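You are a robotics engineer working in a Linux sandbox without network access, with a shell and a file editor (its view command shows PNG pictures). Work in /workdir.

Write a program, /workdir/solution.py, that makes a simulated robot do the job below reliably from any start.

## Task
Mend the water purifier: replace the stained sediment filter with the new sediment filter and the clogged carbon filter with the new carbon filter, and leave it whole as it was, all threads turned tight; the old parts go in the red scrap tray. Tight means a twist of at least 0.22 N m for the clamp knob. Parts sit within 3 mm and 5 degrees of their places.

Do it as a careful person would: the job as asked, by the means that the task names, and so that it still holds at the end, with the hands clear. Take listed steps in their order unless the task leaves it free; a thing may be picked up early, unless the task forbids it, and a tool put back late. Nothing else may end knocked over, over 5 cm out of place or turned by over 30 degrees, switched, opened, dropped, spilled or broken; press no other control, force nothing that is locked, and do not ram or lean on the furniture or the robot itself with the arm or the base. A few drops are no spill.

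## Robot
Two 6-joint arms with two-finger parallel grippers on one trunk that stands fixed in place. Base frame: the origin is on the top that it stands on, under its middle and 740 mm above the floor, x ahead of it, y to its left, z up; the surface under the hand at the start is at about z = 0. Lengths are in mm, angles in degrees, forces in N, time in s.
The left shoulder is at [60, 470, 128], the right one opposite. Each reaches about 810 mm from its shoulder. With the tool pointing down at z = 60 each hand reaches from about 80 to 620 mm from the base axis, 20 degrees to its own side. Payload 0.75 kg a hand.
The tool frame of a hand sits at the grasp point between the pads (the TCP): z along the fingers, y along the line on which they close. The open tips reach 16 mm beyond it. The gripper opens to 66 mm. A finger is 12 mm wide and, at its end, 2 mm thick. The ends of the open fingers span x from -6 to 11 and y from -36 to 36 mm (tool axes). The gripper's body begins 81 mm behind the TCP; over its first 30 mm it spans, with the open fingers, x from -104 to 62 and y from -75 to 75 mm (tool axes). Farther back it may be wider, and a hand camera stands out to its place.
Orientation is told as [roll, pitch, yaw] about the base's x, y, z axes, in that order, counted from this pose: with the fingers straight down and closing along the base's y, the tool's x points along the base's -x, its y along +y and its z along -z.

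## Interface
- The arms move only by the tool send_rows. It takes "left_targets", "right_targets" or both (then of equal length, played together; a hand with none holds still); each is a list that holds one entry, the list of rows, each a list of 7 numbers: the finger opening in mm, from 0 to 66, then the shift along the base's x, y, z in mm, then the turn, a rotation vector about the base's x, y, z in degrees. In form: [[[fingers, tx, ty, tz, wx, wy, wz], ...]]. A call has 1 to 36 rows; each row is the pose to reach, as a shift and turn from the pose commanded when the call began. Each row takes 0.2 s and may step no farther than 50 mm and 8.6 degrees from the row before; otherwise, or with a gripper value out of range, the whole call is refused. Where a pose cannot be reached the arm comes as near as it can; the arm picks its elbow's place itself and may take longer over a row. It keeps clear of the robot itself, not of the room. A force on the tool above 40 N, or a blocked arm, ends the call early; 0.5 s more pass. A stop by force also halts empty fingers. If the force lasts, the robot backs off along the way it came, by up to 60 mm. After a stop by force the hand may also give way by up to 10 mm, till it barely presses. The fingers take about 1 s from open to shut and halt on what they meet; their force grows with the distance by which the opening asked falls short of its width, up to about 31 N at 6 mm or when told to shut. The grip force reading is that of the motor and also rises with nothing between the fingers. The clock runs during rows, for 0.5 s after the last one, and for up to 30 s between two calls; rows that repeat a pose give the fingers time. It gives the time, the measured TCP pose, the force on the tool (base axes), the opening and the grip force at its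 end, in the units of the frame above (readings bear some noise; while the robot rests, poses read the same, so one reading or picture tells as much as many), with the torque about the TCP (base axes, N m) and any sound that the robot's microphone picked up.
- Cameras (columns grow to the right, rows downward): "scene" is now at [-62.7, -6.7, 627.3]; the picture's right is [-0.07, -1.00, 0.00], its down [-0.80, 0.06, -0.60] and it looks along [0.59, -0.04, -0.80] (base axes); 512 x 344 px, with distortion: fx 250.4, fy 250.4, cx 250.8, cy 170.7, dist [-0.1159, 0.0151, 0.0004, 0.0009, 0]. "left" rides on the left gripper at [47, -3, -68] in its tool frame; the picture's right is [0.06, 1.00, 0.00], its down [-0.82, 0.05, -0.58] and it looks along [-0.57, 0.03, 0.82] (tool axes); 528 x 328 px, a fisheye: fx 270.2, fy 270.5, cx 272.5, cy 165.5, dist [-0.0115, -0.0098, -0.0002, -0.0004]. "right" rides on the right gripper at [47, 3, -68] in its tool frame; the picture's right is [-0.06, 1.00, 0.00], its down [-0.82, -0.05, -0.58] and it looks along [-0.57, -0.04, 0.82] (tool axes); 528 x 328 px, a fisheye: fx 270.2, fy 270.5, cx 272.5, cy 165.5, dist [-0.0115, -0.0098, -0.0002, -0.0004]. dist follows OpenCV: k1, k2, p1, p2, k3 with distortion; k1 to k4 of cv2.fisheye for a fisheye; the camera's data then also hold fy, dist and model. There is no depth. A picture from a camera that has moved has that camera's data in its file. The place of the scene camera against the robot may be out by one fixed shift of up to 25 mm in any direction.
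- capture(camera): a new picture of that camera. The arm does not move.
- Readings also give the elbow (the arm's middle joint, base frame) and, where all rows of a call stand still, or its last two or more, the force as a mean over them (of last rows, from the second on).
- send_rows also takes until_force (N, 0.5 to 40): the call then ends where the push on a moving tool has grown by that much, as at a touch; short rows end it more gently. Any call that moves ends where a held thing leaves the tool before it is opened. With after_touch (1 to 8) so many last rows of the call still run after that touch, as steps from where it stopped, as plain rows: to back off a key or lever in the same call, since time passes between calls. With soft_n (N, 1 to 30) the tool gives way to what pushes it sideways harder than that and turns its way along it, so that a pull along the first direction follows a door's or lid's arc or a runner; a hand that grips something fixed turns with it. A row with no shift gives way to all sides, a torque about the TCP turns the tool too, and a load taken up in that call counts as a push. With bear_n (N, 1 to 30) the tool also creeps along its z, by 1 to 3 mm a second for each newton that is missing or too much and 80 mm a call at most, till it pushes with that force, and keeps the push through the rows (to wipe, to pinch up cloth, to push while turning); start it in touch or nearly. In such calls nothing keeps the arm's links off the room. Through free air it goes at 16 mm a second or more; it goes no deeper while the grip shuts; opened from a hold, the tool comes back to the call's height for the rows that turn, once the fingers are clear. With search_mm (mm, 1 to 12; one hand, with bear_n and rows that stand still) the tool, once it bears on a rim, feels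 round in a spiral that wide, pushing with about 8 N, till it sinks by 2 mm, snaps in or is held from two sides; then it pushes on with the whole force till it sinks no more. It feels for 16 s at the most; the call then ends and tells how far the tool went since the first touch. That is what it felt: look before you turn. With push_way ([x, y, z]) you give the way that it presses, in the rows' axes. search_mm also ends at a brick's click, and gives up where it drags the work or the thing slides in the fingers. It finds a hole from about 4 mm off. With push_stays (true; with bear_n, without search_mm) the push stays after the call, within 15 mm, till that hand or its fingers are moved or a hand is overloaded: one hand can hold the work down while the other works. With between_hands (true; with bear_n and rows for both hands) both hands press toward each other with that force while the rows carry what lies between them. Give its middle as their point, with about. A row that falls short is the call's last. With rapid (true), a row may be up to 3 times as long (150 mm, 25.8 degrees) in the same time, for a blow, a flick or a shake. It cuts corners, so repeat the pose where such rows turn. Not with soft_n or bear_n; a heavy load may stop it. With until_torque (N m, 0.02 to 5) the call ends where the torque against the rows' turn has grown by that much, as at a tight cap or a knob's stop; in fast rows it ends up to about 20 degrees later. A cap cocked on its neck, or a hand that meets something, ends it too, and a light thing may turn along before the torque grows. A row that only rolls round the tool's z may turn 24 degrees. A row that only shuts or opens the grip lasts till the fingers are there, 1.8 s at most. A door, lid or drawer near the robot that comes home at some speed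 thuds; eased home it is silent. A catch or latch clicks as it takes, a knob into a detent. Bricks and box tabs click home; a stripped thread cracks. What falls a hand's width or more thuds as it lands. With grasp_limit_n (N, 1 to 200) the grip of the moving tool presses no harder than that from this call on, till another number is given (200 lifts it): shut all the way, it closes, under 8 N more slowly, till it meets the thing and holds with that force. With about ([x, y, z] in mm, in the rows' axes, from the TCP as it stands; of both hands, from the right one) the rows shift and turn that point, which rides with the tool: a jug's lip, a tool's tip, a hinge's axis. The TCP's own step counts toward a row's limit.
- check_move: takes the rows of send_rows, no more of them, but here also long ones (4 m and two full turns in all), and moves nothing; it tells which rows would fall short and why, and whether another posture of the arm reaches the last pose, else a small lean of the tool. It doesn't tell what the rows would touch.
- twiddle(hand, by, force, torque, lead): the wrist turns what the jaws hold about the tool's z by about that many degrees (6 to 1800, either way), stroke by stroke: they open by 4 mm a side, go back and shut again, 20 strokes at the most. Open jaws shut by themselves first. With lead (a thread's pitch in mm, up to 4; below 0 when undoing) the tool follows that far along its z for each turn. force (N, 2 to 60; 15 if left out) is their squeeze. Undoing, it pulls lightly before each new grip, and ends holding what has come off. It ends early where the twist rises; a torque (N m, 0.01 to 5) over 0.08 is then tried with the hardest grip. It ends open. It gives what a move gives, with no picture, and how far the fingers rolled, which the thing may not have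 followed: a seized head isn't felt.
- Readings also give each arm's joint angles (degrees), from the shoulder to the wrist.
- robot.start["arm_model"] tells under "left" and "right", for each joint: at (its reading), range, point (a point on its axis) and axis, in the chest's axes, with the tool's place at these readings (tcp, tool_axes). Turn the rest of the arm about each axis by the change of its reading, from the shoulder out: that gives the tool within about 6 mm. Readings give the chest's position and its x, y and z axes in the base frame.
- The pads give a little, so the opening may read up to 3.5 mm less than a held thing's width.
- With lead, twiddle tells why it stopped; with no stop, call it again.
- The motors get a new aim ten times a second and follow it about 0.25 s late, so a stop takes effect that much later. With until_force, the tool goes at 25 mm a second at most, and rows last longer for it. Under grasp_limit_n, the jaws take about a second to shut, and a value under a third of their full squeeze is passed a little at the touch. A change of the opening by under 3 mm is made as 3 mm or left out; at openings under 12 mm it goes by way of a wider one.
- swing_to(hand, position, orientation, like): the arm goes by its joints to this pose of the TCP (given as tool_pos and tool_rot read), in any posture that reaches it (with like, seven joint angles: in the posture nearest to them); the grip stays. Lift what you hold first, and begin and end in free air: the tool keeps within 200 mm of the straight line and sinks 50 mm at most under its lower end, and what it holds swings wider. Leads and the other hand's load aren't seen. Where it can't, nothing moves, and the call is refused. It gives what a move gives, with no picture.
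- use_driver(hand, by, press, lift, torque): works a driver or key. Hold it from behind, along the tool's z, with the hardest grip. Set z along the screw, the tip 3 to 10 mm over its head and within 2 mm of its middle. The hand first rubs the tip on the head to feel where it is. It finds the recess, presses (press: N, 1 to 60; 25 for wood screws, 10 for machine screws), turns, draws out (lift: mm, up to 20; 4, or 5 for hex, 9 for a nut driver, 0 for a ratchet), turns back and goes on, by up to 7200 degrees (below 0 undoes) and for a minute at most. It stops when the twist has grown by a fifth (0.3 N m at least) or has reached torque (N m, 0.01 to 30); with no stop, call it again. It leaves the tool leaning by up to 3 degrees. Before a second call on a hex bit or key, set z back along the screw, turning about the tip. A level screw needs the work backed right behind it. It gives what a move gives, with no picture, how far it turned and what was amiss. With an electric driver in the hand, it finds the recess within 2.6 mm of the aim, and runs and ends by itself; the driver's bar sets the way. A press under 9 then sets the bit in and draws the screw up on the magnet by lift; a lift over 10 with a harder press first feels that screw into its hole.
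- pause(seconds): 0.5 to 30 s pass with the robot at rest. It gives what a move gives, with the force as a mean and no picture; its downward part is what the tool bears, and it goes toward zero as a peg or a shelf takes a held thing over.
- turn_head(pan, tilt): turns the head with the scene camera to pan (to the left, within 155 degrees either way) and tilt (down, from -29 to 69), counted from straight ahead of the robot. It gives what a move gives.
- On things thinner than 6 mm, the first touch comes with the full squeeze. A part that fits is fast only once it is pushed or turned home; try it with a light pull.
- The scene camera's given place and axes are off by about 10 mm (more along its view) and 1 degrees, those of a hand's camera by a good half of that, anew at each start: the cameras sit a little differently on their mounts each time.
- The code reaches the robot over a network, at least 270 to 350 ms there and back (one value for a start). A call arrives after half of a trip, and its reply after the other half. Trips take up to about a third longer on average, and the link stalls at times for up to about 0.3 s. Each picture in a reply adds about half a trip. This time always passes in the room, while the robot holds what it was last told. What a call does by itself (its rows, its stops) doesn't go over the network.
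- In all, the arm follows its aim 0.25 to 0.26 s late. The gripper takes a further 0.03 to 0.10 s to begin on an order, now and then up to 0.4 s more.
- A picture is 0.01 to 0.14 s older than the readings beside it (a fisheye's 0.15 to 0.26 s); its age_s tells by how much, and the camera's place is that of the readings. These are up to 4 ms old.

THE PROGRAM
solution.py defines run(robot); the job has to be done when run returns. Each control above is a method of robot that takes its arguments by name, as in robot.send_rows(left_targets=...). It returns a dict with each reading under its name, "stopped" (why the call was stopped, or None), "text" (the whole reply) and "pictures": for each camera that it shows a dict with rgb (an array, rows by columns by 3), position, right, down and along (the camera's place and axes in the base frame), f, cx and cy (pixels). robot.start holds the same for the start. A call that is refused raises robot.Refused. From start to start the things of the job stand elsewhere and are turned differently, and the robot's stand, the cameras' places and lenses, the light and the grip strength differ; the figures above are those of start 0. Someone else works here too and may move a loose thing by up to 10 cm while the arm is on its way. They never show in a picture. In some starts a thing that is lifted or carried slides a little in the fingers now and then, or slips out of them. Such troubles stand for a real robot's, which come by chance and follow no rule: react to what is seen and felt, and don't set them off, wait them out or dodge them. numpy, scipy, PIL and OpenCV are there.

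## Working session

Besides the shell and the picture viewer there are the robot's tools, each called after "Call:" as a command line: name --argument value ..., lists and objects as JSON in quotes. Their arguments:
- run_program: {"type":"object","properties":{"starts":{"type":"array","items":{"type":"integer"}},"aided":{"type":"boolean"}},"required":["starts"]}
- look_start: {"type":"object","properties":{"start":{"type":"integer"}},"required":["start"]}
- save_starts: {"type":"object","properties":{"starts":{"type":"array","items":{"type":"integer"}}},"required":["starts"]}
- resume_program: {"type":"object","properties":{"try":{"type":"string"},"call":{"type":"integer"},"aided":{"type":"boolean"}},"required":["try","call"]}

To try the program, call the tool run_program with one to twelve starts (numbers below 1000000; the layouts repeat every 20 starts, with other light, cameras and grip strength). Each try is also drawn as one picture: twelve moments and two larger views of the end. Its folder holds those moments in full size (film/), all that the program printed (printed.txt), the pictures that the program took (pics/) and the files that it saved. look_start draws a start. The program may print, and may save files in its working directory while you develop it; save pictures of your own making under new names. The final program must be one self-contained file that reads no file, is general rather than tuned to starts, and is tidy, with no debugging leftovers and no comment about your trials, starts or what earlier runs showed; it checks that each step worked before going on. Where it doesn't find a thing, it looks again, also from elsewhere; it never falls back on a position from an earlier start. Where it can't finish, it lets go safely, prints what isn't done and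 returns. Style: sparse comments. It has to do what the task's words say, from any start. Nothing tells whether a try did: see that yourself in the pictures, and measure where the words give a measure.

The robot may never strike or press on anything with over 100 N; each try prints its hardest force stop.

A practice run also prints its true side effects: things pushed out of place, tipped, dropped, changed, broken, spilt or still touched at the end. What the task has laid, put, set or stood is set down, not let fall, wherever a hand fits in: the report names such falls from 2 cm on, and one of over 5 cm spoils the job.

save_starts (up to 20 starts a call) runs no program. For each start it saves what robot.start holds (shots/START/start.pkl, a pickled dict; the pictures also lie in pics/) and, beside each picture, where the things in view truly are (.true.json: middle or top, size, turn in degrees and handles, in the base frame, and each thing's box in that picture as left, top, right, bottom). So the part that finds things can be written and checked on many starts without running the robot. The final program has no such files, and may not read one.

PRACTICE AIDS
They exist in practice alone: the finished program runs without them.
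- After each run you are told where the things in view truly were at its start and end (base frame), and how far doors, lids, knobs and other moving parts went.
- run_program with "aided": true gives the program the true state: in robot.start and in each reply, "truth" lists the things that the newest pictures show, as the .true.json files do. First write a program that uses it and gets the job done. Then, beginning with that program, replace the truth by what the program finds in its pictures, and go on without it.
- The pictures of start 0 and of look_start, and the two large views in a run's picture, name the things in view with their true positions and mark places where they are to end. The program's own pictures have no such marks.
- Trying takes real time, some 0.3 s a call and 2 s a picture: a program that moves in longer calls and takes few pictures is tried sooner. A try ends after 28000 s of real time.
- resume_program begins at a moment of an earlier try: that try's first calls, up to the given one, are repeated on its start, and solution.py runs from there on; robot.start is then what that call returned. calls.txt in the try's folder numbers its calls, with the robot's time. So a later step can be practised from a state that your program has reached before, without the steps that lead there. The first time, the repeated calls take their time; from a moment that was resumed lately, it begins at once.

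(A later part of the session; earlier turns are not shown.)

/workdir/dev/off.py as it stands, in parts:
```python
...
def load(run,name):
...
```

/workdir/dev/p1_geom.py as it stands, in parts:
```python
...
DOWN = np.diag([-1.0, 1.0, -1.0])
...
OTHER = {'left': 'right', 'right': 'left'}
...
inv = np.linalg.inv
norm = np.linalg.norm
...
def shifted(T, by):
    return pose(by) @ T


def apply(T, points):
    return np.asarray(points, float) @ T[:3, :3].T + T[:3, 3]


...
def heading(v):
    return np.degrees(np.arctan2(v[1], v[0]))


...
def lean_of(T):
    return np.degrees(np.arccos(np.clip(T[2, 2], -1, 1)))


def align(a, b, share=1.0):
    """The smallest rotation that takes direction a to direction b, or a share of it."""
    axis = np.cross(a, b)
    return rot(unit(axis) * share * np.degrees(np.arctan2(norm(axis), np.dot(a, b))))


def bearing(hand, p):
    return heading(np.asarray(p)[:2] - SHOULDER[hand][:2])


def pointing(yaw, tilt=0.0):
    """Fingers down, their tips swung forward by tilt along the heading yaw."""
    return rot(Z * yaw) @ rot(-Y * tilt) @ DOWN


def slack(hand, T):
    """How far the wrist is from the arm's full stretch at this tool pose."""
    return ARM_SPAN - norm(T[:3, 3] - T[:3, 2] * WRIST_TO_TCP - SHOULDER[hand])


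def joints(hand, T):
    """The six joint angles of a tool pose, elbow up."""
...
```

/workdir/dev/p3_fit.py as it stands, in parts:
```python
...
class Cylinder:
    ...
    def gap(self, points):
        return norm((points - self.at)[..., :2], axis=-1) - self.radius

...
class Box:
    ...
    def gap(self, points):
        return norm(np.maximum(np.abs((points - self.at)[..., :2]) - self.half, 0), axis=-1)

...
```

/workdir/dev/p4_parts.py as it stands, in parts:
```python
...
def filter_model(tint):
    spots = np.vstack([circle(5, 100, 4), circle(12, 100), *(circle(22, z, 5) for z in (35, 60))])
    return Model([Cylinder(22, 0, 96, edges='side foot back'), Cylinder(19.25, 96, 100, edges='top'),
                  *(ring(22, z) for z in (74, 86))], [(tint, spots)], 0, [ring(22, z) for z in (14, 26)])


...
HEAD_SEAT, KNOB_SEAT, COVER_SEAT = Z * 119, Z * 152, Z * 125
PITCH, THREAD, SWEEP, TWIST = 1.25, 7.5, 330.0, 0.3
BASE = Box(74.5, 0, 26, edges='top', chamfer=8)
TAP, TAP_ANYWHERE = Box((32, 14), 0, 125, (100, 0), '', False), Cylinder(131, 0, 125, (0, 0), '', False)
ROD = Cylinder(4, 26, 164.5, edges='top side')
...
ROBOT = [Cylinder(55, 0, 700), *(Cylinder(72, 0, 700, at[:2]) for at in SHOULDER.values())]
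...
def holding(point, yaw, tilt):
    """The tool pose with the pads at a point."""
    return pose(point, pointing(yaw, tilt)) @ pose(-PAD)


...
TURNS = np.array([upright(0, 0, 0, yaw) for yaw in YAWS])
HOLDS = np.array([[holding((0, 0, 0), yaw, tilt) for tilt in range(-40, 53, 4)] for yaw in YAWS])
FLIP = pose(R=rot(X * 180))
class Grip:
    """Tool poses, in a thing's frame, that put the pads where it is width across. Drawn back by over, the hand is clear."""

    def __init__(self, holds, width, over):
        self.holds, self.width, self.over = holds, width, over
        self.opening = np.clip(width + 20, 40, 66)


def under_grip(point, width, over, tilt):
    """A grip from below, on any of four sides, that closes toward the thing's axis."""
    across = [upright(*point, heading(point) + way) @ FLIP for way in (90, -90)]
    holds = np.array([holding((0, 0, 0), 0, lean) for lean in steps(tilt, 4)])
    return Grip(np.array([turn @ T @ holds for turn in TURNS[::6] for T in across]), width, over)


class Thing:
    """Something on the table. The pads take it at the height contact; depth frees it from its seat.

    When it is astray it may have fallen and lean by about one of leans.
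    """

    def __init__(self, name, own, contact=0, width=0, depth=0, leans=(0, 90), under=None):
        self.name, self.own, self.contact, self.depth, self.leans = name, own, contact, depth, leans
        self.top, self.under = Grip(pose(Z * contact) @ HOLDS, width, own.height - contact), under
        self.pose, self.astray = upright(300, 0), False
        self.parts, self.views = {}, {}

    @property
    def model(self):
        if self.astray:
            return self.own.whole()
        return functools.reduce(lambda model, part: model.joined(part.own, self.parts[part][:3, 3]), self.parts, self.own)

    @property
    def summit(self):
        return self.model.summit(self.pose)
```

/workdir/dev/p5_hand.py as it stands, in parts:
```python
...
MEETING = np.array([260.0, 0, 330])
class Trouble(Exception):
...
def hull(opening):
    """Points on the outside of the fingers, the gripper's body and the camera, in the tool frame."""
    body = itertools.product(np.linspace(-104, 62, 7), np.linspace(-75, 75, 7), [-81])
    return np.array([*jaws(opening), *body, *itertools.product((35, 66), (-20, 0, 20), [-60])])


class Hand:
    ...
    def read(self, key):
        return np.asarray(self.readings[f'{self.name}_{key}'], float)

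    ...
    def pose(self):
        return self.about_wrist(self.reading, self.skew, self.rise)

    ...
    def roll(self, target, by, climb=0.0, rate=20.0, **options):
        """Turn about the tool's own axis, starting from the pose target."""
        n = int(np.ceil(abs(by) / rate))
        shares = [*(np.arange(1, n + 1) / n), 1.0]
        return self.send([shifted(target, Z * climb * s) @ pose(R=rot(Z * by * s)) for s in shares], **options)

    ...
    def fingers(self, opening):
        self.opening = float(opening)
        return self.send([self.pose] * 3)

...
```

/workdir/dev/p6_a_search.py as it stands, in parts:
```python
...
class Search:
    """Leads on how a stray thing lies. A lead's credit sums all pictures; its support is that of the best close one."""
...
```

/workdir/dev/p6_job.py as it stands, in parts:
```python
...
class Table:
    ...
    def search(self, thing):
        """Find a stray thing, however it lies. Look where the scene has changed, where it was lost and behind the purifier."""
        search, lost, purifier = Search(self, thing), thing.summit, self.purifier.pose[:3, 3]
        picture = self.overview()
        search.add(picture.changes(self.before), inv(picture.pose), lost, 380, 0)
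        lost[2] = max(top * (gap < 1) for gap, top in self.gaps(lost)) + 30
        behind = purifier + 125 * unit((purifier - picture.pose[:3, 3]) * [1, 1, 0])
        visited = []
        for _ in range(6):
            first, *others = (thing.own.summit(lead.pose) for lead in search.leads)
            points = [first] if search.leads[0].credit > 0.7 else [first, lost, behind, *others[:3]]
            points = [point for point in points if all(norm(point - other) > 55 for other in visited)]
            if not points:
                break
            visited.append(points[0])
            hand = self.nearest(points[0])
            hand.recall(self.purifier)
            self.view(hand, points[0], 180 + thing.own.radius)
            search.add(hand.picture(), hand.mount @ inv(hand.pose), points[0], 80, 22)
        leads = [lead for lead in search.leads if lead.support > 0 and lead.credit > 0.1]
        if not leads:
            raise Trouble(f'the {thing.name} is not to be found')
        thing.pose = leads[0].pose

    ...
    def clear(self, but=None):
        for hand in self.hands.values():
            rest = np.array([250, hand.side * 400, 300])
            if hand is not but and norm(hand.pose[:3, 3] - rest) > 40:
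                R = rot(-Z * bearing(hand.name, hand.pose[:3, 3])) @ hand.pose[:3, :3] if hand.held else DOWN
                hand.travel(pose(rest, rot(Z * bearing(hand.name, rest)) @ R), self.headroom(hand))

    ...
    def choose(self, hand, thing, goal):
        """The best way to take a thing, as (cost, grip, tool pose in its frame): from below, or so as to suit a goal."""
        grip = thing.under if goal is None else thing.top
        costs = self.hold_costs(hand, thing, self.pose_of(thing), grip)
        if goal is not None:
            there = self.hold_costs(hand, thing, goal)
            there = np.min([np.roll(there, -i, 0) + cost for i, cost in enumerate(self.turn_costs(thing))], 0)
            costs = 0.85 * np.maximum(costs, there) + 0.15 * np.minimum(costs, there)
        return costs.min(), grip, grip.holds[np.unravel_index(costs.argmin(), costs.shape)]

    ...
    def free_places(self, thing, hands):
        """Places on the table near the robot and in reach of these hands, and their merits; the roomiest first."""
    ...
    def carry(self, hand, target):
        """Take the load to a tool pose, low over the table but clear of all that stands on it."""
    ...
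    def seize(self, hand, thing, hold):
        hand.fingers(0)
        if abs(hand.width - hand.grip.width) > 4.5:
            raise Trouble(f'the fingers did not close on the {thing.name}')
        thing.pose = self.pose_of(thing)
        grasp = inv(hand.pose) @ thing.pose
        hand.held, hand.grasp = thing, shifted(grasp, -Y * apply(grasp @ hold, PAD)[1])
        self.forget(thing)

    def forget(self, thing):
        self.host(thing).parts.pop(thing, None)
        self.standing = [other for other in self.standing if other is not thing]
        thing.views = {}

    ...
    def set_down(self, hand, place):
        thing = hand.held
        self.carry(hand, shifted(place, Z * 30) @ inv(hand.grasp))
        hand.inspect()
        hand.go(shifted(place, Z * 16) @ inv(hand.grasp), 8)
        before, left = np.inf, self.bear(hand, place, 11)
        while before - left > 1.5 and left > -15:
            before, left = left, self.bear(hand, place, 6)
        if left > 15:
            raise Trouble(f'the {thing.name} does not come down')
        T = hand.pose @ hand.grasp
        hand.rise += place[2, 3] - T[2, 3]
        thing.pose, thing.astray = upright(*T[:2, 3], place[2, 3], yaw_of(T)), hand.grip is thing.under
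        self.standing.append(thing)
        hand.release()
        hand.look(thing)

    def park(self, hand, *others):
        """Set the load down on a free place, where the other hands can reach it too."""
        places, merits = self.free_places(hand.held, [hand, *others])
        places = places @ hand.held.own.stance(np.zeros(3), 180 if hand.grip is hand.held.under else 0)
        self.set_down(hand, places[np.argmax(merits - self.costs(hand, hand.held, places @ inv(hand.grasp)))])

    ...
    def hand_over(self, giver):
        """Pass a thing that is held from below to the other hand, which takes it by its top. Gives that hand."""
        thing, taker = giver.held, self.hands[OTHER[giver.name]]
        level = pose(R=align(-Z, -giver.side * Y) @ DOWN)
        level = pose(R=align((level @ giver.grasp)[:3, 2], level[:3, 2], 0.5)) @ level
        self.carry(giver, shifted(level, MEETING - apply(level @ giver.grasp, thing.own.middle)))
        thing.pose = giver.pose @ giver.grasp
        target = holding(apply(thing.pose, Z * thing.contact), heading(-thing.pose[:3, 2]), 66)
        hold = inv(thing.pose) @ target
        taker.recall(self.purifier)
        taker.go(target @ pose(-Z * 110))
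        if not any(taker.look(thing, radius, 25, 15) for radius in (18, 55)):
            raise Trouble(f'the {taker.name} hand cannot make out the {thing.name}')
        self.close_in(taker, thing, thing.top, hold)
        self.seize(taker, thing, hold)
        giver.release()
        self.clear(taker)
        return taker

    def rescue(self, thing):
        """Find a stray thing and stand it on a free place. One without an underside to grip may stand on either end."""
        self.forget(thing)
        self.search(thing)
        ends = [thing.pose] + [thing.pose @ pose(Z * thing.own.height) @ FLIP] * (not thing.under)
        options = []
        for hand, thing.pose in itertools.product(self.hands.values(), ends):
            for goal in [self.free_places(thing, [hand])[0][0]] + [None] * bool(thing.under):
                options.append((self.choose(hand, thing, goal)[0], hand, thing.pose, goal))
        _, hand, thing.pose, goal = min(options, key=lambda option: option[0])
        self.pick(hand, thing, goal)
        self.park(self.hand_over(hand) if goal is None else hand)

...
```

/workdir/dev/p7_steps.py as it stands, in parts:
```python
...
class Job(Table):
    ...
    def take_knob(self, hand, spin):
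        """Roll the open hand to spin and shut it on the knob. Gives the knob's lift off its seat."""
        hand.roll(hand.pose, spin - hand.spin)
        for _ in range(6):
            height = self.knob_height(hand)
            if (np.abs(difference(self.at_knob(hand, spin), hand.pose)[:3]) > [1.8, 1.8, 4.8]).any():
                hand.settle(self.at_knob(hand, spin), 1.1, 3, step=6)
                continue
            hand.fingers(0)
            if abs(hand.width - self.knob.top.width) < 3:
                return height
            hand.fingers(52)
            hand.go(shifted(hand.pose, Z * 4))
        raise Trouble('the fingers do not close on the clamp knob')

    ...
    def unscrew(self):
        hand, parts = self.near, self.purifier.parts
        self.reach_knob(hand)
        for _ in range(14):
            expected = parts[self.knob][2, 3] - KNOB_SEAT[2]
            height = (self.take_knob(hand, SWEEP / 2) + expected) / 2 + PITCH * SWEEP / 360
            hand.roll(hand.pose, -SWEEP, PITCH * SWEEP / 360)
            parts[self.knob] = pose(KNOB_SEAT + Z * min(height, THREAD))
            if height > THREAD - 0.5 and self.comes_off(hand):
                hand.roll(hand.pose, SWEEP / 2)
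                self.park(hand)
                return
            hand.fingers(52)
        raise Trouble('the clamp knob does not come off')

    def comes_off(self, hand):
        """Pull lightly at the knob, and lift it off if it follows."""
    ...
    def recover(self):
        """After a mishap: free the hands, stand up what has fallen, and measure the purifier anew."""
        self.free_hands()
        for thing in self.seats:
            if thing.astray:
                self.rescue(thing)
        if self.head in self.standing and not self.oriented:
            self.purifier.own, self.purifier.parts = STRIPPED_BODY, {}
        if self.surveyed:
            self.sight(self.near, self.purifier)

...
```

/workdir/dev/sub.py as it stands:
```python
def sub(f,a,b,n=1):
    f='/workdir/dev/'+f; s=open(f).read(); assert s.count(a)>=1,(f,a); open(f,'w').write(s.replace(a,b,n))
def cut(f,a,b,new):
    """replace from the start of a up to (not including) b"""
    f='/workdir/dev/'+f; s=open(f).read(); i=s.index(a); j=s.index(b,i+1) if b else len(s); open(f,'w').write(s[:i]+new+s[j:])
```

```bash
cd /workdir; ls runs/050_start54 | head -50; cat dev/g2.py; cat dev/g4.py; cat dev/dbg.py; cat mk.sh
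```

```text
calls.txt
ck_recovered_148.pkl
ck_recovered_191.pkl
ck_s0_15.pkl
ck_s1_35.pkl
ck_s2_148.pkl
ck_s3_191.pkl
ck_s4_193.pkl
ck_trouble_162.pkl
ck_trouble_210.pkl
ck_trouble_228.pkl
ck_trouble_244.pkl
ck_trouble_260.pkl
ck_trouble_93.pkl
film
film.png
fits.pkl
hunt_101.png
hunt_105.png
hunt_166.png
hunt_168.png
hunt_215.png
hunt_218.png
hunt_223.png
hunt_231.png
hunt_234.png
hunt_239.png
hunt_247.png
hunt_250.png
hunt_255.png
hunt_263.png
hunt_266.png
hunt_271.png
hunt_98.png
log.pkl
pics
printed.txt
solution.py
def run(robot):
    job=begin(robot); renew(job)
    try:
        try: job.recover()
        except Trouble as e: print('TROUBLE',e); checkpoint(job,'again')
        job.clear(); job.scene(); print(SPY.tr(''))
    finally: finish(); print('.'*2500)
def run(robot):
    job=begin(robot); rng=np.random.default_rng(int(robot.start['pictures']['scene']['rgb'].sum()))
    names={1:'cover',2:'clamp knob',3:'filter head',5:'stained sediment filter',6:'new sediment filter',7:'clogged carbon filter',8:'new carbon filter',9:'filter head',10:'clamp knob',12:'cover'}
    for i,n in names.items():
        if i in globals().get('ONLY',names): PLAN[i]=(n,round(rng.uniform(30,160)))
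    full(job,globals().get('FIRST',0),globals().get('LAST_STEP',99))
# ---- practice scaffolding
import pickle,base64,sys,io,time
np.set_printoptions(precision=1,suppress=True,linewidth=200)
FITS=[]
class Spy:
    def __init__(s,r,n0=0):
        s.r=r; s.start=r.start; s.Refused=r.Refused; s.log=[]; s.n0=n0; s.truth={t['name']:t for t in r.start.get('truth',[])}; s.last=dict(r.start)
    def __getattr__(s,n):
        if n.startswith('__'): raise AttributeError(n)
        f=getattr(s.r,n)
        def g(**k):
            drop=n=='send_rows' and dropping(k)
            o=f(**k); s.last.update(o)
            if drop:
                s.log.append((n,k,o)); k={drop:[[[0.]*7]*3]}; o=f(**k); s.last.update(o)
            if n=='capture': s.truth={t['name']:t for t in o.get('truth',[])}
            s.log.append((n,k,o))
            if o.get('stopped'): print('      STOP',s.n,o['stopped'][:110])
            for w in ('thud','click','crack'):
                if w in o.get('text',''): print('      SOUND',s.n,[l for l in o['text'].split('\n') if w in l])
            return o
        return g
    @property
    def n(s): return s.n0+len(s.log)
    def tr(s,*names):
        return ' '.join(f"{n.split()[0][:4]}{n.split()[1][:4]}{[int(v) for v in t['centre']]}y{t.get('yaw') or 0:.0f}t{t.get('tilt')}" for n,t in s.truth.items() if any(k in n for k in names) and 'centre' in t)
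PLAN={}; SPY=None; DROPS={}; JOB=[]
def dropping(k):
    key=next(x for x in k if 'targets' in x); h=JOB[0].hands[key.split('_')[0]]
    if not h.held or not DROPS.get(h.held.name) or len(k)>1: return
    rows=np.array(k[key][0]); run=np.cumsum(norm(np.diff(rows[:,1:4],axis=0,prepend=0),axis=1)); D=DROPS[h.held.name]
    if run[-1]<D[0]: D[0]-=run[-1]; return
    i=int(np.argmax(run>=D.pop(0))); rows=np.vstack([rows,[rows[-1]]*3])[:min(i+3,36)]; rows[i:,0]=66; k[key]=[rows.tolist()]; print('   DROP',h.held.name); return key
def show(h,tag=''):
    T=h.pose
    print('   ',tag,'#%d t%.0f'%(SPY.n,h.readings['time_s']),h.name,T[:3,3],'z',T[:3,2]*57.3,'q6',h.read('joint angles')[6],'F',h.read('contact_force'),'Tz %.2f'%h.read('torque')[2],'w',h.width)
_locate=locate
LAST=[0,0]
def locate(picture,model,camera,guess,*a):
    t=time.time(); o=_locate(picture,model,camera,guess,*a); LAST[:]=o[1],o[2],time.time()-t
    FITS.append((SPY.n,picture.rgb.astype('u1'),np.packbits(picture.clear),{k:getattr(picture,k) for k in('focal','centre','dist','fisheye','pose','size')},[(type(x).__name__,vars(x)) for x in model.shapes],model.spots,model.period,camera,guess,a,tuple(o)))
    return o
_look=Hand.look
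def look(h,thing,*a,**k):
    G=thing.pose; ok=_look(h,thing,*a,**k); W=thing.pose
    key={'purifier':['cover','head','knob'] if len(thing.parts)>2 else ['head','knob','water']}.get(thing.name,[thing.name])
    print(f"      look #{SPY.n} {h.name[0]} {thing.name} {'ok' if ok else 'FAIL'} q{LAST[0]:.2f} c{LAST[1]:.2f} {LAST[2]:.1f}s",*((apply(W,thing.own.middle),'l%.0f'%lean_of(W),'d',difference(G,W)) if thing.astray else (W[:2,3],'y%.1f'%yaw_of(W),'d',W[:2,3]-G[:2,3],'skew',rotvec(h.skew)[:2],'rise %.1f'%h.rise)),SPY.tr(*key))
    return ok
Hand.look=look
_inspect=Hand.inspect
def inspect(h,*a,**k):
    ok=_inspect(h,*a,**k); W=h.pose@h.grasp
    print(f"      inspect #{SPY.n} {h.held.name} {'ok' if ok else 'FAIL'}",h.grasp[:3,3],'axis',h.grasp[:2,2]*57.3,'at',W[:3,3],'y%.1f'%yaw_of(W),SPY.tr(h.held.name))
    return ok
Hand.inspect=inspect
_spot=Table.spot
def spot(j,p,thing,*a,**k):
    o=_spot(j,p,thing,*a,**k); print(f"      spot #{SPY.n} {thing.name} {'FAIL' if o is None else 'ok'} q{LAST[0]:.2f} c{LAST[1]:.2f} {LAST[2]:.1f}s",thing.pose[:3,3],'y%.0f'%yaw_of(thing.pose),SPY.tr(thing.name)); return o
Table.spot=spot
_send=Hand.send
def send(h,*a,**k):
    th=h.held
    try: return _send(h,*a,**k)
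    except Trouble:
        print('SLIP',SPY.n,th.name,'at',th.pose[:3,3],'t=%.0f'%SPY.last['time_s'],(SPY.log[-1][2]['stopped'] or '')[:60],'w',h.width); raise
Hand.send=send
_search=Table.search
def search(j,th):
    t=time.time()
    try: _search(j,th)
    finally: print('   SEARCH #%d %.0fs'%(SPY.n,time.time()-t),th.name,apply(th.pose,th.own.middle),'lean %.0f'%lean_of(th.pose),SPY.tr(th.name))
Table.search=search
_add=Search.add
def add(s,p,cam,place,r,lift):
    t=time.time(); _add(s,p,cam,place,r,lift); th=s.thing
    cv2.imwrite('hunt_%d.png'%SPY.n,np.where(p.clear[...,None],p.rgb,p.rgb*.4)[...,::-1].astype('u1'))
    print('      hunt #%d %.0fs'%(SPY.n,time.time()-t),'at',place.round(),' | '.join('%.2f/%.2f %s l%.0f'%(c,b,apply(T,th.own.middle).round(),lean_of(T)) for T,c,b in s.leads[:3]),SPY.tr(th.name))
Search.add=add
def _traced(name):
    f=getattr(Job,name)
    def g(j,h,*a,**k):
        o=f(j,h,*a,**k); show(h,name+(' %.1f'%o if isinstance(o,float) else '')); return o
    setattr(Job,name,g)
for _n in ('close_in','seize','bear','lift','carry'): _traced(_n)
_guide=Job.guide
def guide(j,h,v):
    G=inv(j.purifier.pose)@h.pose@h.grasp; _guide(j,h,v); T=inv(j.purifier.pose)@h.pose@h.grasp; q=0; s=j.seats[h.held]; t={n.split()[-1]:v for n,v in SPY.truth.items()}; tr=''
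    if 'purifier' in t and h.held.name.split()[-1] in t:
        P=t['purifier']; L=t[h.held.name.split()[-1]]; c=np.array(P['centre'])-rot(Z*P['yaw'])@[28,0,0]
        tr=((rot(-Z*P['yaw'])@(np.array(L['centre'])-c))[:2],L['centre'][2]-s[2,3]-(39 if h.held is j.cover else 16.5),'y%.0f t%d'%(wrap(L['yaw']-P['yaw']),L['tilt']))
    print('      guide #%d q%.2f'%(SPY.n,q),'guess',(G-s)[:3,3],'seen',(T-s)[:3,3],'y%.1f'%wrap(yaw_of(T)-yaw_of(s)),'lean',T[:2,2]*57.3,'true',*tr)
Job.guide=guide
_choose=Table.choose
def choose(j,h,thing,goal):
    t=time.time(); c,g,H=_choose(j,h,thing,goal); T=j.pose_of(thing)@H
    print('      choose',h.name,thing.name,'cost %.0f spin %.0f lean %.0f %.1fs'%(c,spin_of(h.name,T),180-lean_of(T),time.time()-t)); return c,g,H
Table.choose=choose
_pinit=Picture.__init__
def pinit(p,d): _pinit(p,d); p.data=d
Picture.__init__=pinit
def unpic(d,T,c):
    p=Picture(d); p.pose=T; p.clear=np.unpackbits(c)[:p.clear.size].reshape(p.clear.shape)>0; return p
class _P(pickle.Pickler):
    def persistent_id(s,o):
        if isinstance(o,Spy): return 'robot'
        if o is SPY.readings: return 'readings'
        if isinstance(o,type) and o.__name__ in ('Job','Hand','Thing','Grip','Model','Box','Cylinder','Picture'): return 'class '+o.__name__
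        if isinstance(o,Picture): return ('pic',o.data,o.pose,np.packbits(o.clear))
        if isinstance(o,Model):
            for k,v in globals().items():
                if v is o: return 'class '+k
class _U(pickle.Unpickler):
    def persistent_load(s,i): return unpic(*i[1:]) if isinstance(i,tuple) else SPY if i=='robot' else SPY.readings if i=='readings' else globals()[i[6:]]
def checkpoint(job,name):
    with open(f'ck_{name}_{SPY.n}.pkl','wb') as f: _P(f).dump(job)
    print(f'== {name} done at call {SPY.n}, t={SPY.last["time_s"]:.0f}')
def begin(robot):
    global SPY
    SPY=Spy(robot,globals().get('CALL0',0))
    if 'STATE' in globals():
        SPY.readings=dict(robot.start); JOB.append(_U(io.BytesIO(base64.b64decode(STATE))).load()); return JOB[0]
    job=Job(SPY); JOB.append(job); SPY.readings=job.hands['left'].readings; return job
def finish():
    pickle.dump([(n,k,{a:b for a,b in o.items() if a!='pictures' or KEEP or k.get('camera')=='scene'}) for n,k,o in SPY.log],open('log.pkl','wb')); pickle.dump(FITS,open('fits.pkl','wb'))
KEEP=False
_recover=Job.recover
def recover(j):
    checkpoint(j,'trouble'); _recover(j); checkpoint(j,'recovered')
Job.recover=recover
def full(job,first=0,last=99):
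    try:
        for i,s in enumerate(job.steps()):
            if i<first or i>last: continue
            DROPS.clear()
            if i in PLAN: DROPS[PLAN[i][0]]=[PLAN[i][1]]; print('PLAN',i,PLAN[i])
            if not job.attempt(*s,job.recover): print('GAVE UP',s[0]); break
            checkpoint(job,'s%d'%i)
        else: print('ALL DONE')
        job.attempt('free the hands',job.free_hands)
    finally: finish(); print('.'*2500)
def renew(job):
    class R:
        start={}
    H=Hand; globals()['Hand']=lambda *a:None; new=Job(R); globals()['Hand']=H
    for a,b in zip([job.cover,job.head,job.knob,*job.old.values(),*job.new.values()],[new.cover,new.head,new.knob,*new.old.values(),*new.new.values()]):
        for h in job.hands.values():
            if h.grip is a.top: h.grip=b.top
            elif h.grip is a.under and h.grip: h.grip=b.under
        for k in 'own contact depth leans top under'.split(): setattr(a,k,getattr(b,k))
#!/bin/bash
# mk.sh script [run checkpoint-name]
cd /workdir; cat dev/p[0-9]_*.py dev/dbg.py > solution.py
if [ -n "$2" ]; then f=$(ls runs/$2/ck_$3_*.pkl | tail -1); n=${f##*_}; n=${n%.pkl}; echo "CALL0=$n" >> solution.py; echo "STATE='$(base64 -w0 $f)'" >> solution.py; echo "resume runs/$2 call $n"; fi
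cat dev/$1.py >> solution.py; python3 -m py_compile solution.py
```

```bash
cd /workdir; python3 - <<'E'
import cv2,numpy as np
ims=[cv2.imread(f) for f in ['runs/050_start54/hunt_218.png','runs/050_start54/hunt_223.png']]
cv2.imwrite('v/m.png',cv2.resize(np.hstack(ims),None,fx=1.5,fy=1.5,interpolation=cv2.INTER_CUBIC))
E
python3 -c "
import json,glob
for f in glob.glob('/workdir/shots/0/pics/*scene*.true.json')[:1]:
    for t in json.load(open(f)): print(t)
" | cut -c1-300
```

```text
time_s
things
```

View /workdir/v/m.png

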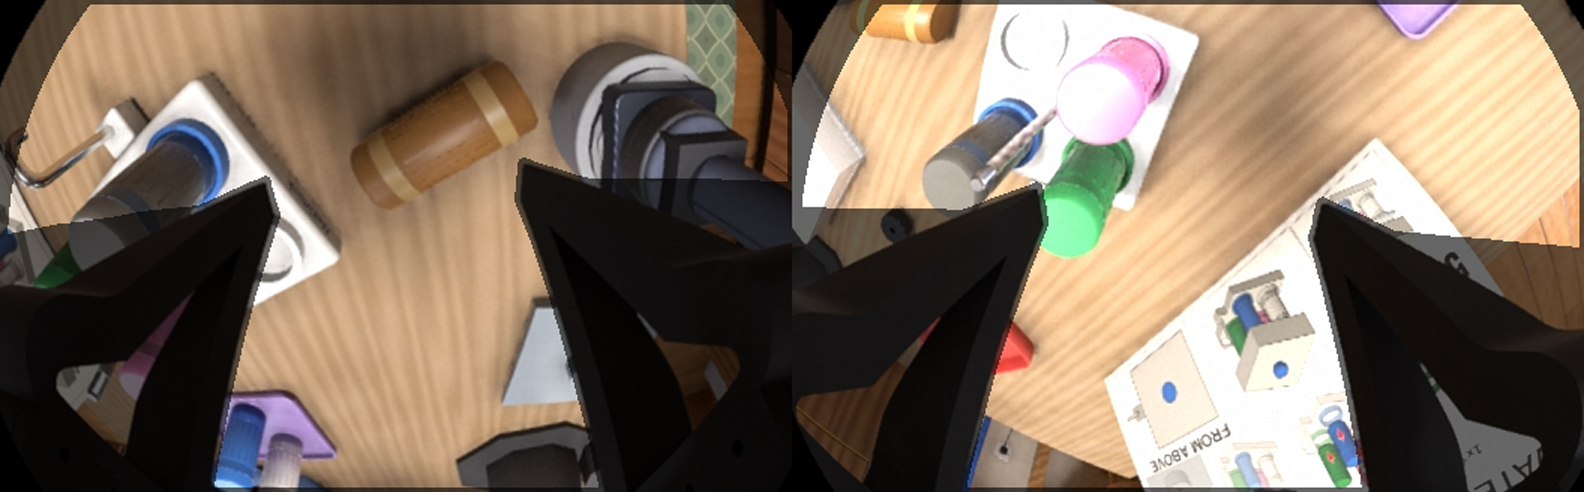

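```bash
cd /workdir; mkdir -p old/c6; cp dev/p[0-9]_*.py old/c6/; cat dev/sub.py; python3 - <<'E'
exec(open('dev/sub.py').read())
sub('dev/p4_parts.py','''    """Tool poses, in a thing's frame, that put the pads where it is width across. Drawn back by over, the hand is clear."""

    def __init__(self, holds, width, over):
        self.holds, self.width, self.over = holds, width, over
''','''    """Tool poses, in a thing's frame, that put the pads where it is width across. Drawn back by over, the hand is clear.

    The grip suits a thing that leans by about lean.
    """

    def __init__(self, holds, width, over, lean=0):
        self.holds, self.width, self.over, self.lean = holds, width, over, lean
''')
sub('dev/p4_parts.py','''for turn in TURNS[::6] for T in across]), width, over)
''','''for turn in TURNS[::6] for T in across]), width, over, 180)


SIDE_GRIP = Grip(np.array([[holding(Z * 42, yaw, tilt) for tilt in range(-114, -81, 4)] for yaw in range(150, 211, 10)]), 44, 22, 90)
''')
sub('dev/p4_parts.py','''    When it is astray it may have fallen and lean by about one of leans.
    """

    def __init__(self, name, own, contact=0, width=0, depth=0, leans=(0, 90), under=None):''','''    When it is astray it may lean by about one of leans, and the grip fallen may be the only one left.
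    """

    def __init__(self, name, own, contact=0, width=0, depth=0, leans=(0, 90), fallen=SIDE_GRIP):''')
sub('dev/p4_parts.py','self.top, self.under = Grip(pose(Z * contact) @ HOLDS, width, own.height - contact), under','self.top, self.fallen = Grip(pose(Z * contact) @ HOLDS, width, own.height - contact), fallen')
sub('dev/p6_job.py','''tool pose in its frame): from below, or so as to suit a goal."""
        grip = thing.under if goal is None else thing.top''','''tool pose in its frame): as it has fallen, or so as to suit a goal."""
        grip = thing.fallen if goal is None else thing.top''')
sub('dev/p6_job.py','hand.grip is thing.under','hand.grip is thing.fallen')
sub('dev/p6_job.py','180 if hand.grip is hand.held.under else 0','hand.grip.lean')
sub('dev/p6_job.py','Pass a thing that is held from below to the other hand','Pass a thing that is held as it has fallen to the other hand')
sub('dev/p6_job.py','''One without an underside to grip may stand on either end."""''','''A filter may stand on either end."""''')
sub('dev/p6_job.py','''        ends = [thing.pose] + [thing.pose @ pose(Z * thing.own.height) @ FLIP] * (not thing.under)
''','''        ends = [thing.pose] + [thing.pose @ pose(Z * thing.own.height) @ FLIP] * (thing.fallen is SIDE_GRIP)
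''')
sub('dev/p6_job.py','for goal in [self.free_places(thing, [hand])[0][0]] + [None] * bool(thing.under):','for goal in (self.free_places(thing, [hand])[0][0], None):')
sub('dev/dbg.py',"elif h.grip is a.under and h.grip: h.grip=b.under\n        for k in 'own contact depth leans top under'","elif h.grip and h.grip is vars(a).get('under',vars(a).get('fallen')): h.grip=b.fallen\n        for k in 'own contact depth leans top fallen'")
E
grep -n "under" dev/p[0-9]_*.py; ls runs/050_start54/ck_tr* runs/050_start56/ck_tr* runs/050_start57/ck_tr*
```

```text
def sub(f,a,b,n=1):
    f='/workdir/dev/'+f; s=open(f).read(); assert s.count(a)>=1,(f,a); open(f,'w').write(s.replace(a,b,n))
def cut(f,a,b,new):
    """replace from the start of a up to (not including) b"""
    f='/workdir/dev/'+f; s=open(f).read(); i=s.index(a); j=s.index(b,i+1) if b else len(s); open(f,'w').write(s[:i]+new+s[j:])
dev/p4_parts.py:78:def under_grip(point, width, over, tilt):
dev/p4_parts.py:91:    def __init__(self, name, own, contact=0, width=0, depth=0, leans=(0, 90), under=None):
dev/p4_parts.py:93:        self.top, self.under = Grip(pose(Z * contact) @ HOLDS, width, own.height - contact), under
dev/p6_job.py:157:        grip = thing.under if goal is None else thing.top
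dev/p6_job.py:276:        thing.pose, thing.astray = upright(*T[:2, 3], place[2, 3], yaw_of(T)), hand.grip is thing.under
dev/p6_job.py:284:        places = places @ hand.held.own.stance(np.zeros(3), 180 if hand.grip is hand.held.under else 0)
dev/p6_job.py:318:        """Let the load sink onto what is under it, stirring and twisting it if asked. Gives its height over the seat."""
dev/p6_job.py:367:        """Find a stray thing and stand it on a free place. One without an underside to grip may stand on either end."""
dev/p6_job.py:370:        ends = [thing.pose] + [thing.pose @ pose(Z * thing.own.height) @ FLIP] * (not thing.under)
dev/p6_job.py:373:            for goal in [self.free_places(thing, [hand])[0][0]] + [None] * bool(thing.under):
dev/p7_steps.py:8:        self.cover = Thing('cover', COVER, 68, 34, 62, (0, 90, 115, 140, 164, 180), under_grip((70.5, 0, 24), 7, 60, 44))
dev/p7_steps.py:9:        self.knob = Thing('clamp knob', KNOB, 9, 34, 30, (0, 90, 180), under_grip((0, 0, 13), 34, 13, 24))
dev/p7_steps.py:10:        self.head = Thing('filter head', HEAD, 22, 40, 66, (0, 166, 180), under_grip((38, 38, 4), 55, 10, 24))
dev/p7_steps.py:221:        """Place the purifier under a load that hides it from the hand's camera."""
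runs/050_start54/ck_trouble_162.pkl
runs/050_start54/ck_trouble_210.pkl
runs/050_start54/ck_trouble_228.pkl
runs/050_start54/ck_trouble_244.pkl
runs/050_start54/ck_trouble_260.pkl
runs/050_start54/ck_trouble_93.pkl
runs/050_start56/ck_trouble_126.pkl
runs/050_start56/ck_trouble_179.pkl
runs/050_start56/ck_trouble_225.pkl
runs/050_start56/ck_trouble_246.pkl
runs/050_start56/ck_trouble_263.pkl
runs/050_start56/ck_trouble_279.pkl
runs/050_start56/ck_trouble_31.pkl
runs/050_start57/ck_trouble_143.pkl
runs/050_start57/ck_trouble_173.pkl
runs/050_start57/ck_trouble_236.pkl
runs/050_start57/ck_trouble_256.pkl
runs/050_start57/ck_trouble_278.pkl
runs/050_start57/ck_trouble_292.pkl
runs/050_start57/ck_trouble_95.pklTraceback (most recent call last):
  File "<stdin>", line 2, in <module>
  File "<string>", line 2, in sub
FileNotFoundError: [Errno 2] No such file or directory: '/workdir/dev/dev/p4_parts.py'
```

```bash
cd /workdir; python3 - <<'E'
exec(open('dev/sub.py').read())
sub('p4_parts.py','''    """Tool poses, in a thing's frame, that put the pads where it is width across. Drawn back by over, the hand is clear."""

    def __init__(self, holds, width, over):
        self.holds, self.width, self.over = holds, width, over
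''','''    """Tool poses, in a thing's frame, that put the pads where it is width across. Drawn back by over, the hand is clear.

    The grip suits a thing that leans by about lean.
    """

    def __init__(self, holds, width, over, lean=0):
        self.holds, self.width, self.over, self.lean = holds, width, over, lean
''')
sub('p4_parts.py','''for turn in TURNS[::6] for T in across]), width, over)
''','''for turn in TURNS[::6] for T in across]), width, over, 180)


SIDE_GRIP = Grip(np.array([[holding(Z * 42, yaw, tilt) for tilt in range(-114, -81, 4)] for yaw in range(150, 211, 10)]), 44, 22, 90)
''')
sub('p4_parts.py','''    When it is astray it may have fallen and lean by about one of leans.
    """

    def __init__(self, name, own, contact=0, width=0, depth=0, leans=(0, 90), under=None):''','''    When it is astray it may lean by about one of leans, and the grip fallen may be the only one left.
    """

    def __init__(self, name, own, contact=0, width=0, depth=0, leans=(0, 90), fallen=SIDE_GRIP):''')
sub('p4_parts.py','self.top, self.under = Grip(pose(Z * contact) @ HOLDS, width, own.height - contact), under','self.top, self.fallen = Grip(pose(Z * contact) @ HOLDS, width, own.height - contact), fallen')
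sub('p6_job.py','''tool pose in its frame): from below, or so as to suit a goal."""
        grip = thing.under if goal is None else thing.top''','''tool pose in its frame): as it has fallen, or so as to suit a goal."""
        grip = thing.fallen if goal is None else thing.top''')
sub('p6_job.py','hand.grip is thing.under','hand.grip is thing.fallen')
sub('p6_job.py','180 if hand.grip is hand.held.under else 0','hand.grip.lean')
sub('p6_job.py','Pass a thing that is held from below to the other hand','Pass a thing that is held as it has fallen to the other hand')
sub('p6_job.py','''One without an underside to grip may stand on either end."""''','''A filter may stand on either end."""''')
sub('p6_job.py','''        ends = [thing.pose] + [thing.pose @ pose(Z * thing.own.height) @ FLIP] * (not thing.under)
''','''        ends = [thing.pose] + [thing.pose @ pose(Z * thing.own.height) @ FLIP] * (thing.fallen is SIDE_GRIP)
''')
sub('p6_job.py','for goal in [self.free_places(thing, [hand])[0][0]] + [None] * bool(thing.under):','for goal in (self.free_places(thing, [hand])[0][0], None):')
sub('dbg.py',"elif h.grip is a.under and h.grip: h.grip=b.under\n        for k in 'own contact depth leans top under'","elif h.grip and h.grip is vars(a).get('under',vars(a).get('fallen')): h.grip=b.fallen\n        for k in 'own contact depth leans top fallen'")
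E
cat dev/p[0-9]_*.py > /tmp/s.py; cat >> /tmp/s.py <<'E'
np.set_printoptions(precision=1,suppress=True,linewidth=200)
own=filter_model('white')
for g,side in (('left',1),('right',-1)):
  for hold in SIDE_GRIP.holds[3][[0,4,6,8]]:
    grasp=inv(hold)
    level = pose(R=align(-Z, -side * Y) @ DOWN)
    level = pose(R=align((level @ grasp)[:3, 2], level[:3, 2], 0.5)) @ level
    G=shifted(level, MEETING - apply(level @ grasp, own.middle)); P=G@grasp
    T=holding(apply(P, Z * 78), heading(-P[:3, 2]), 66)
    a=apply(G,hull(44)); b=apply(T,hull(64))
    print(g,joints(g,G),slack(g,G).round(),joints(OTHER[g],T),joints(OTHER[g],T@pose(-Z*110)),norm(a[:,None]-b,axis=-1).min().round(), ROBOT[0].gap(apply(T@pose(-Z*110),hull(64))).min().round())
E
python3 /tmp/s.py
```

```text
left [-72.3  -8.2 118.4 141.6  25.1 125.7] 246.0 [ 74.4 -12.  104.9 -37.   27.   41.1] [ 83.  -29.3 110.7 -37.3  41.3  41. ] 35.0 91.0
left [-77.4  -6.1 116.1 122.3  34.2 142.5] 237.0 [ 79.7  -9.7 102.5 -51.8  36.4  59.3] [ 92.8 -24.5 107.3 -52.4  52.9  59.4] 29.0 66.0
left [-79.6  -4.6 114.5 116.2  39.3 147.6] 230.0 [ 82.1  -8.1 100.9 -56.1  41.6  65.1] [ 96.5 -21.4 104.8 -56.7  58.8  65.4] 22.0 54.0
left [-81.7  -2.9 112.5 111.3  44.4 151.4] 222.0 [ 84.2  -6.2  98.9 -59.   46.8  69.6] [ 99.4 -18.  101.9 -59.7  64.3  70. ] 9.0 41.0
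right [  72.3   -8.2  118.4 -141.6   25.1 -125.7] 246.0 [-74.4 -12.  104.9  37.   27.  -41.1] [-83.  -29.3 110.7  37.3  41.3 -41. ] 35.0 91.0
right [  77.4   -6.1  116.1 -122.3   34.2 -142.5] 237.0 [-79.7  -9.7 102.5  51.8  36.4 -59.3] [-92.8 -24.5 107.3  52.4  52.9 -59.4] 29.0 66.0
right [  79.6   -4.6  114.5 -116.2   39.3 -147.6] 230.0 [-82.1  -8.1 100.9  56.1  41.6 -65.1] [-96.5 -21.4 104.8  56.7  58.8 -65.4] 22.0 54.0
right [  81.7   -2.9  112.5 -111.3   44.4 -151.4] 222.0 [-84.2  -6.2  98.9  59.   46.8 -69.6] [-99.4 -18.  101.9  59.7  64.3 -70. ] 9.0 41.0
```

```bash
cd /workdir; python3 - <<'E'
exec(open('dev/sub.py').read())
sub('p4_parts.py','for tilt in range(-114, -81, 4)] for yaw in range(150, 211, 10)])','for tilt in range(66, 115, 4)] for yaw in range(-30, 31, 10)])')
sub('p6_job.py','''        level = pose(R=align(-Z, -giver.side * Y) @ DOWN)
        level = pose(R=align((level @ giver.grasp)[:3, 2], level[:3, 2], 0.5)) @ level
        self.carry(giver, shifted(level, MEETING - apply(level @ giver.grasp, thing.own.middle)))
''','''        if giver.grip is SIDE_GRIP:
            offer = pose(R=pointing(bearing(giver.name, MEETING), 40))
        else:
            offer = pose(R=align(-Z, -giver.side * Y) @ DOWN)
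            offer = pose(R=align((offer @ giver.grasp)[:3, 2], offer[:3, 2], 0.5)) @ offer
        self.carry(giver, shifted(offer, MEETING - apply(offer @ giver.grasp, thing.own.middle)))
''')
E
cat dev/p[0-9]_*.py > /tmp/s.py; cat >> /tmp/s.py <<'E'
np.set_printoptions(precision=1,suppress=True,linewidth=200)
own=filter_model('white')
for yaw in (None,90):
 for g,side in (('left',1),('right',-1)):
  for hold in SIDE_GRIP.holds[3][[0,3,6,9,12]]:
    grasp=inv(hold)
    level = pose(R=pointing(-90*side if yaw else bearing(g, MEETING), 40))
    G=shifted(level, MEETING - apply(level @ grasp, own.middle)); P=G@grasp
    T=holding(apply(P, Z * 78), heading(-P[:3, 2]), 66)
    a=apply(G,hull(44)); b=apply(T,hull(64))
    print(g,P[:3,2]*10,joints(g,G),slack(g,G).round(),joints(OTHER[g],T),joints(OTHER[g],T@pose(-Z*110)),norm(a[:,None]-b,axis=-1).min().round(), ROBOT[0].gap(apply(T@pose(-Z*110),hull(64))).min().round())
E
python3 /tmp/s.py
```

```text
left [ 1.7 -4.   9. ] [-66.9   3.8  73.9   0.   62.3   0. ] 88.0 [ 45.    7.5  77.5  62.8  72.2 -75.9] [ 30.5   3.6  73.9  65.   88.4 -75.5] 17.0 238.0
left [ 2.4 -5.7  7.9] [-66.9   3.6  74.    0.   62.4  -0. ] 89.0 [ 44.4   7.   78.7  63.2  72.5 -76.9] [ 29.7   3.3  74.8  65.2  88.8 -76.5] 22.0 241.0
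left [ 3.  -7.   6.4] [-66.9   3.4  74.    0.   62.6  -0. ] 89.0 [ 43.8   6.7  79.9  63.5  72.6 -78. ] [ 29.1   3.1  75.9  65.3  89.  -77.5] 25.0 244.0
left [ 3.5 -8.1  4.7] [-66.9   3.2  73.9  -0.   62.8   0. ] 88.0 [ 43.4   6.4  81.2  63.9  72.6 -79.2] [ 28.6   2.8  77.2  65.4  89.1 -78.6] 26.0 247.0
left [ 3.8 -8.8  2.8] [-66.9   3.2  73.7  -0.   63.1   0. ] 88.0 [ 43.    6.2  82.5  64.3  72.3 -80.4] [ 28.2   2.6  78.5  65.5  88.9 -79.8] 28.0 248.0
right [1.7 4.  9. ] [66.9  3.8 73.9 -0.  62.3 -0. ] 88.0 [-45.    7.5  77.5 -62.8  72.2  75.9] [-30.5   3.6  73.9 -65.   88.4  75.5] 17.0 238.0
right [2.4 5.7 7.9] [66.9  3.6 74.  -0.  62.4  0. ] 89.0 [-44.4   7.   78.7 -63.2  72.5  76.9] [-29.7   3.3  74.8 -65.2  88.8  76.5] 22.0 241.0
right [3.  7.  6.4] [66.9  3.4 74.  -0.  62.6  0. ] 89.0 [-43.8   6.7  79.9 -63.5  72.6  78. ] [-29.1   3.1  75.9 -65.3  89.   77.5] 25.0 244.0
right [3.5 8.1 4.7] [66.9  3.2 73.9  0.  62.8 -0. ] 88.0 [-43.4   6.4  81.2 -63.9  72.6  79.2] [-28.6   2.8  77.2 -65.4  89.1  78.6] 26.0 247.0
right [3.8 8.8 2.8] [66.9  3.2 73.7  0.  63.1 -0. ] 88.0 [-43.    6.2  82.5 -64.3  72.3  80.4] [-28.2   2.6  78.5 -65.5  88.9  79.8] 28.0 248.0
left [ 0.  -4.4  9. ] [-58.9   6.9  69.8 -20.8  68.9  32.6] 78.0 [ 52.9  -5.3  93.   51.7  44.6 -59.2] [ 39.3 -18.   97.   54.2  60.6 -60.7] 17.0 187.0
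left [ 0.  -6.2  7.9] [-58.8   6.7  70.  -20.9  69.   32.7] 78.0 [ 52.4  -6.   94.5  52.6  44.6 -60.4] [ 38.5 -18.7  98.2  54.9  61.  -61.7] 22.0 190.0
left [ 0.  -7.7  6.4] [-58.7   6.5  69.9 -20.9  69.2  32.7] 78.0 [ 51.9  -6.7  95.9  53.6  44.5 -61.7] [ 37.7 -19.3  99.6  55.6  61.2 -62.9] 25.0 193.0
left [ 0.  -8.8  4.7] [-58.6   6.4  69.8 -20.9  69.5  32.7] 77.0 [ 51.6  -7.2  97.4  54.6  44.2 -63.1] [ 37.1 -19.8 100.9  56.2  61.2 -64. ] 26.0 195.0
left [ 0.  -9.6  2.8] [-58.6   6.4  69.5 -20.9  69.8  32.6] 77.0 [ 51.3  -7.5  98.8  55.6  43.8 -64.6] [ 36.7 -20.2 102.3  56.9  60.9 -65.2] 28.0 196.0
right [0.  4.4 9. ] [ 58.9   6.9  69.8  20.8  68.9 -32.6] 78.0 [-52.9  -5.3  93.  -51.7  44.6  59.2] [-39.3 -18.   97.  -54.2  60.6  60.7] 17.0 187.0
right [0.  6.2 7.9] [ 58.8   6.7  70.   20.9  69.  -32.7] 78.0 [-52.4  -6.   94.5 -52.6  44.6  60.4] [-38.5 -18.7  98.2 -54.9  61.   61.7] 22.0 190.0
right [0.  7.7 6.4] [ 58.7   6.5  69.9  20.9  69.2 -32.7] 78.0 [-51.9  -6.7  95.9 -53.6  44.5  61.7] [-37.7 -19.3  99.6 -55.6  61.2  62.9] 25.0 193.0
right [0.  8.8 4.7] [ 58.6   6.4  69.8  20.9  69.5 -32.7] 77.0 [-51.6  -7.2  97.4 -54.6  44.2  63.1] [-37.1 -19.8 100.9 -56.2  61.2  64. ] 26.0 195.0
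right [0.  9.6 2.8] [ 58.6   6.4  69.5  20.9  69.8 -32.6] 77.0 [-51.3  -7.5  98.8 -55.6  43.8  64.6] [-36.7 -20.2 102.3 -56.9  60.9  65.2] 28.0 196.0
```

```bash
cd /workdir; python3 - <<'E'
exec(open('dev/sub.py').read())
sub('p4_parts.py','for tilt in range(66, 115, 4)] for yaw','for tilt in range(74, 111, 4)] for yaw')
sub('p6_job.py','pointing(bearing(giver.name, MEETING), 40)','pointing(-90 * giver.side, 40)')
cut('p7_steps.py','''            expected = parts[self.knob][2, 3] - KNOB_SEAT[2]
''','''            hand.fingers(52)
        raise Trouble('the clamp knob does not come off')''','''            height = (self.take_knob(hand, SWEEP / 2) + parts[self.knob][2, 3] - KNOB_SEAT[2]) / 2
            off = height > THREAD - 1 and self.comes_off(hand)
            if not off:
                hand.roll(hand.pose, -SWEEP, STROKE)
                parts[self.knob] = pose(KNOB_SEAT + Z * min(height + STROKE, THREAD))
                off = height + STROKE > THREAD - 0.5 and self.comes_off(hand)
            if off:
                hand.roll(hand.pose, -hand.spin)
                return self.park(hand)
''')
sub('p4_parts.py','''PITCH, THREAD, SWEEP, TWIST = 1.25, 7.5, 330.0, 0.3
''','''PITCH, THREAD, SWEEP, TWIST = 1.25, 7.5, 330.0, 0.3
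STROKE = PITCH * SWEEP / 360
''')
sub('p6_job.py','''        """Find a stray thing and stand it on a free place. A filter may stand on either end."""
        self.forget(thing)
        self.search(thing)
''','''        """Stand a stray thing on a free place. A filter may stand on either end."""
''')
sub('p6_job.py','''        search, lost, purifier = Search(self, thing), thing.summit, self.purifier.pose[:3, 3]
''','''        self.forget(thing)
        search, lost, purifier = Search(self, thing), thing.summit, self.purifier.pose[:3, 3]
''')
sub('p7_steps.py','''        for thing in self.seats:
            if thing.astray:
                self.rescue(thing)
''','''        for thing in filter(lambda thing: thing.astray, self.seats):
            self.search(thing)
            if thing is self.knob and lean_of(thing.pose) < 25 and norm((thing.pose - self.purifier.pose)[:3, 3] - KNOB_SEAT) < 22:
                self.purifier.parts[thing], thing.astray = pose(KNOB_SEAT + Z * THREAD), False  # back on its thread
            else:
                self.rescue(thing)
''')
E
grep -h -A12 "DROP clamp" runs/050_start5[4-7]/printed.txt | grep -E "hunt|SEARCH|DROP" | cut -c1-230; ./mk.sh g2 050_start54 trouble_210 2>&1 | tail -1; cp runs/050_start54/ck_trouble_210.pkl runs/050_start54/ck_lying_210.pkl; ./mk.sh g2 050_start54 lying
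```

```text
   DROP clamp knob
      hunt #98 5s at [272.  73. 174.] 0.36/0.00 [570.  -4.  12.] l178 | 0.32/0.00 [565.  -4.  12.] l3 | 0.30/0.00 [272.  59. 147.] l179 clamknob[268, 58, 145]y-169t180
      hunt #101 16s at [570.  -4.  22.] 0.39/0.14 [533.  14.  27.] l86 | 0.31/0.01 [537.  19.  25.] l91 | 0.31/0.03 [539.   3.  44.] l2 clamknob[268, 58, 145]y-169t180
      hunt #105 35s at [272.  73. 162.] 0.73/0.43 [271.  56. 145.] l178 | 0.73/0.43 [270.  56. 145.] l178 | 0.50/0.25 [271.  56. 141.] l0 clamknob[268, 58, 145]y-169t180
   SEARCH #105 66s clamp knob [270.5  55.7 144.7] lean 178 clamknob[268, 58, 145]y-169t180
   DROP clamp knob
      hunt #143 3s at [278.  53. 211.] 0.50/0.00 [289.  58. 157.] l2 | 0.50/0.00 [279.  57. 169.] l1 | 0.39/0.00 [278.  56. 175.] l87 clamknob[275, 53, 170]y-46t0
      hunt #145 29s at [289.  58. 168.] 0.81/0.29 [276.  59. 170.] l2 | 0.80/0.29 [276.  59. 170.] l2 | 0.77/0.27 [276.  61. 172.] l4 clamknob[275, 53, 170]y-46t0
   DROP clamp knob
      hunt #131 4s at [271. 146. 172.] 0.42/0.00 [310. 103. 165.] l89 | 0.39/0.00 [315. 109. 155.] l90 | 0.32/0.00 [322. 111. 144.] l3 clamknob[314, 117, 151]y-137t90
      hunt #133 31s at [310. 103. 183.] 0.53/0.11 [310. 109. 152.] l91 | 0.52/0.10 [310. 109. 152.] l91 | 0.31/0.00 [308. 111. 149.] l89 clamknob[314, 117, 151]y-137t90
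      hunt #135 27s at [271. 146. 155.] 0.61/0.11 [310. 109. 152.] l91 | 0.61/0.10 [310. 109. 152.] l91 | 0.60/0.08 [310. 109. 151.] l91 clamknob[314, 117, 151]y-137t90
      hunt #138 57s at [465.  93.   0.] 0.63/0.03 [308. 104. 146.] l91 | 0.58/0.08 [310. 109. 151.] l91 | 0.58/0.11 [310. 109. 152.] l91 clamknob[314, 117, 151]y-137t90
   SEARCH #138 135s clamp knob [308.2 104.2 145.7] lean 91 clamknob[314, 117, 151]y-137t90
   DROP clamp knob
      hunt #100 4s at [185.  52. 151.] 0.55/0.00 [274. 130.  17.] l91 | 0.54/0.00 [274. 129.   9.] l1 | 0.49/0.00 [277. 130.   8.] l178 clamknob[257, 136, 11]y147t180
      hunt #103 20s at [274. 130.  35.] 1.09/0.55 [254. 134.  12.] l1 | 1.09/0.56 [254. 134.  12.] l1 | 1.09/0.60 [255. 133.  12.] l178 clamknob[257, 136, 11]y147t180
   SEARCH #103 28s clamp knob [253.8 133.8  11.5] lean 1 clamknob[257, 136, 11]y147t180
SyntaxError: invalid syntax
resume runs/050_start54 call 210
```

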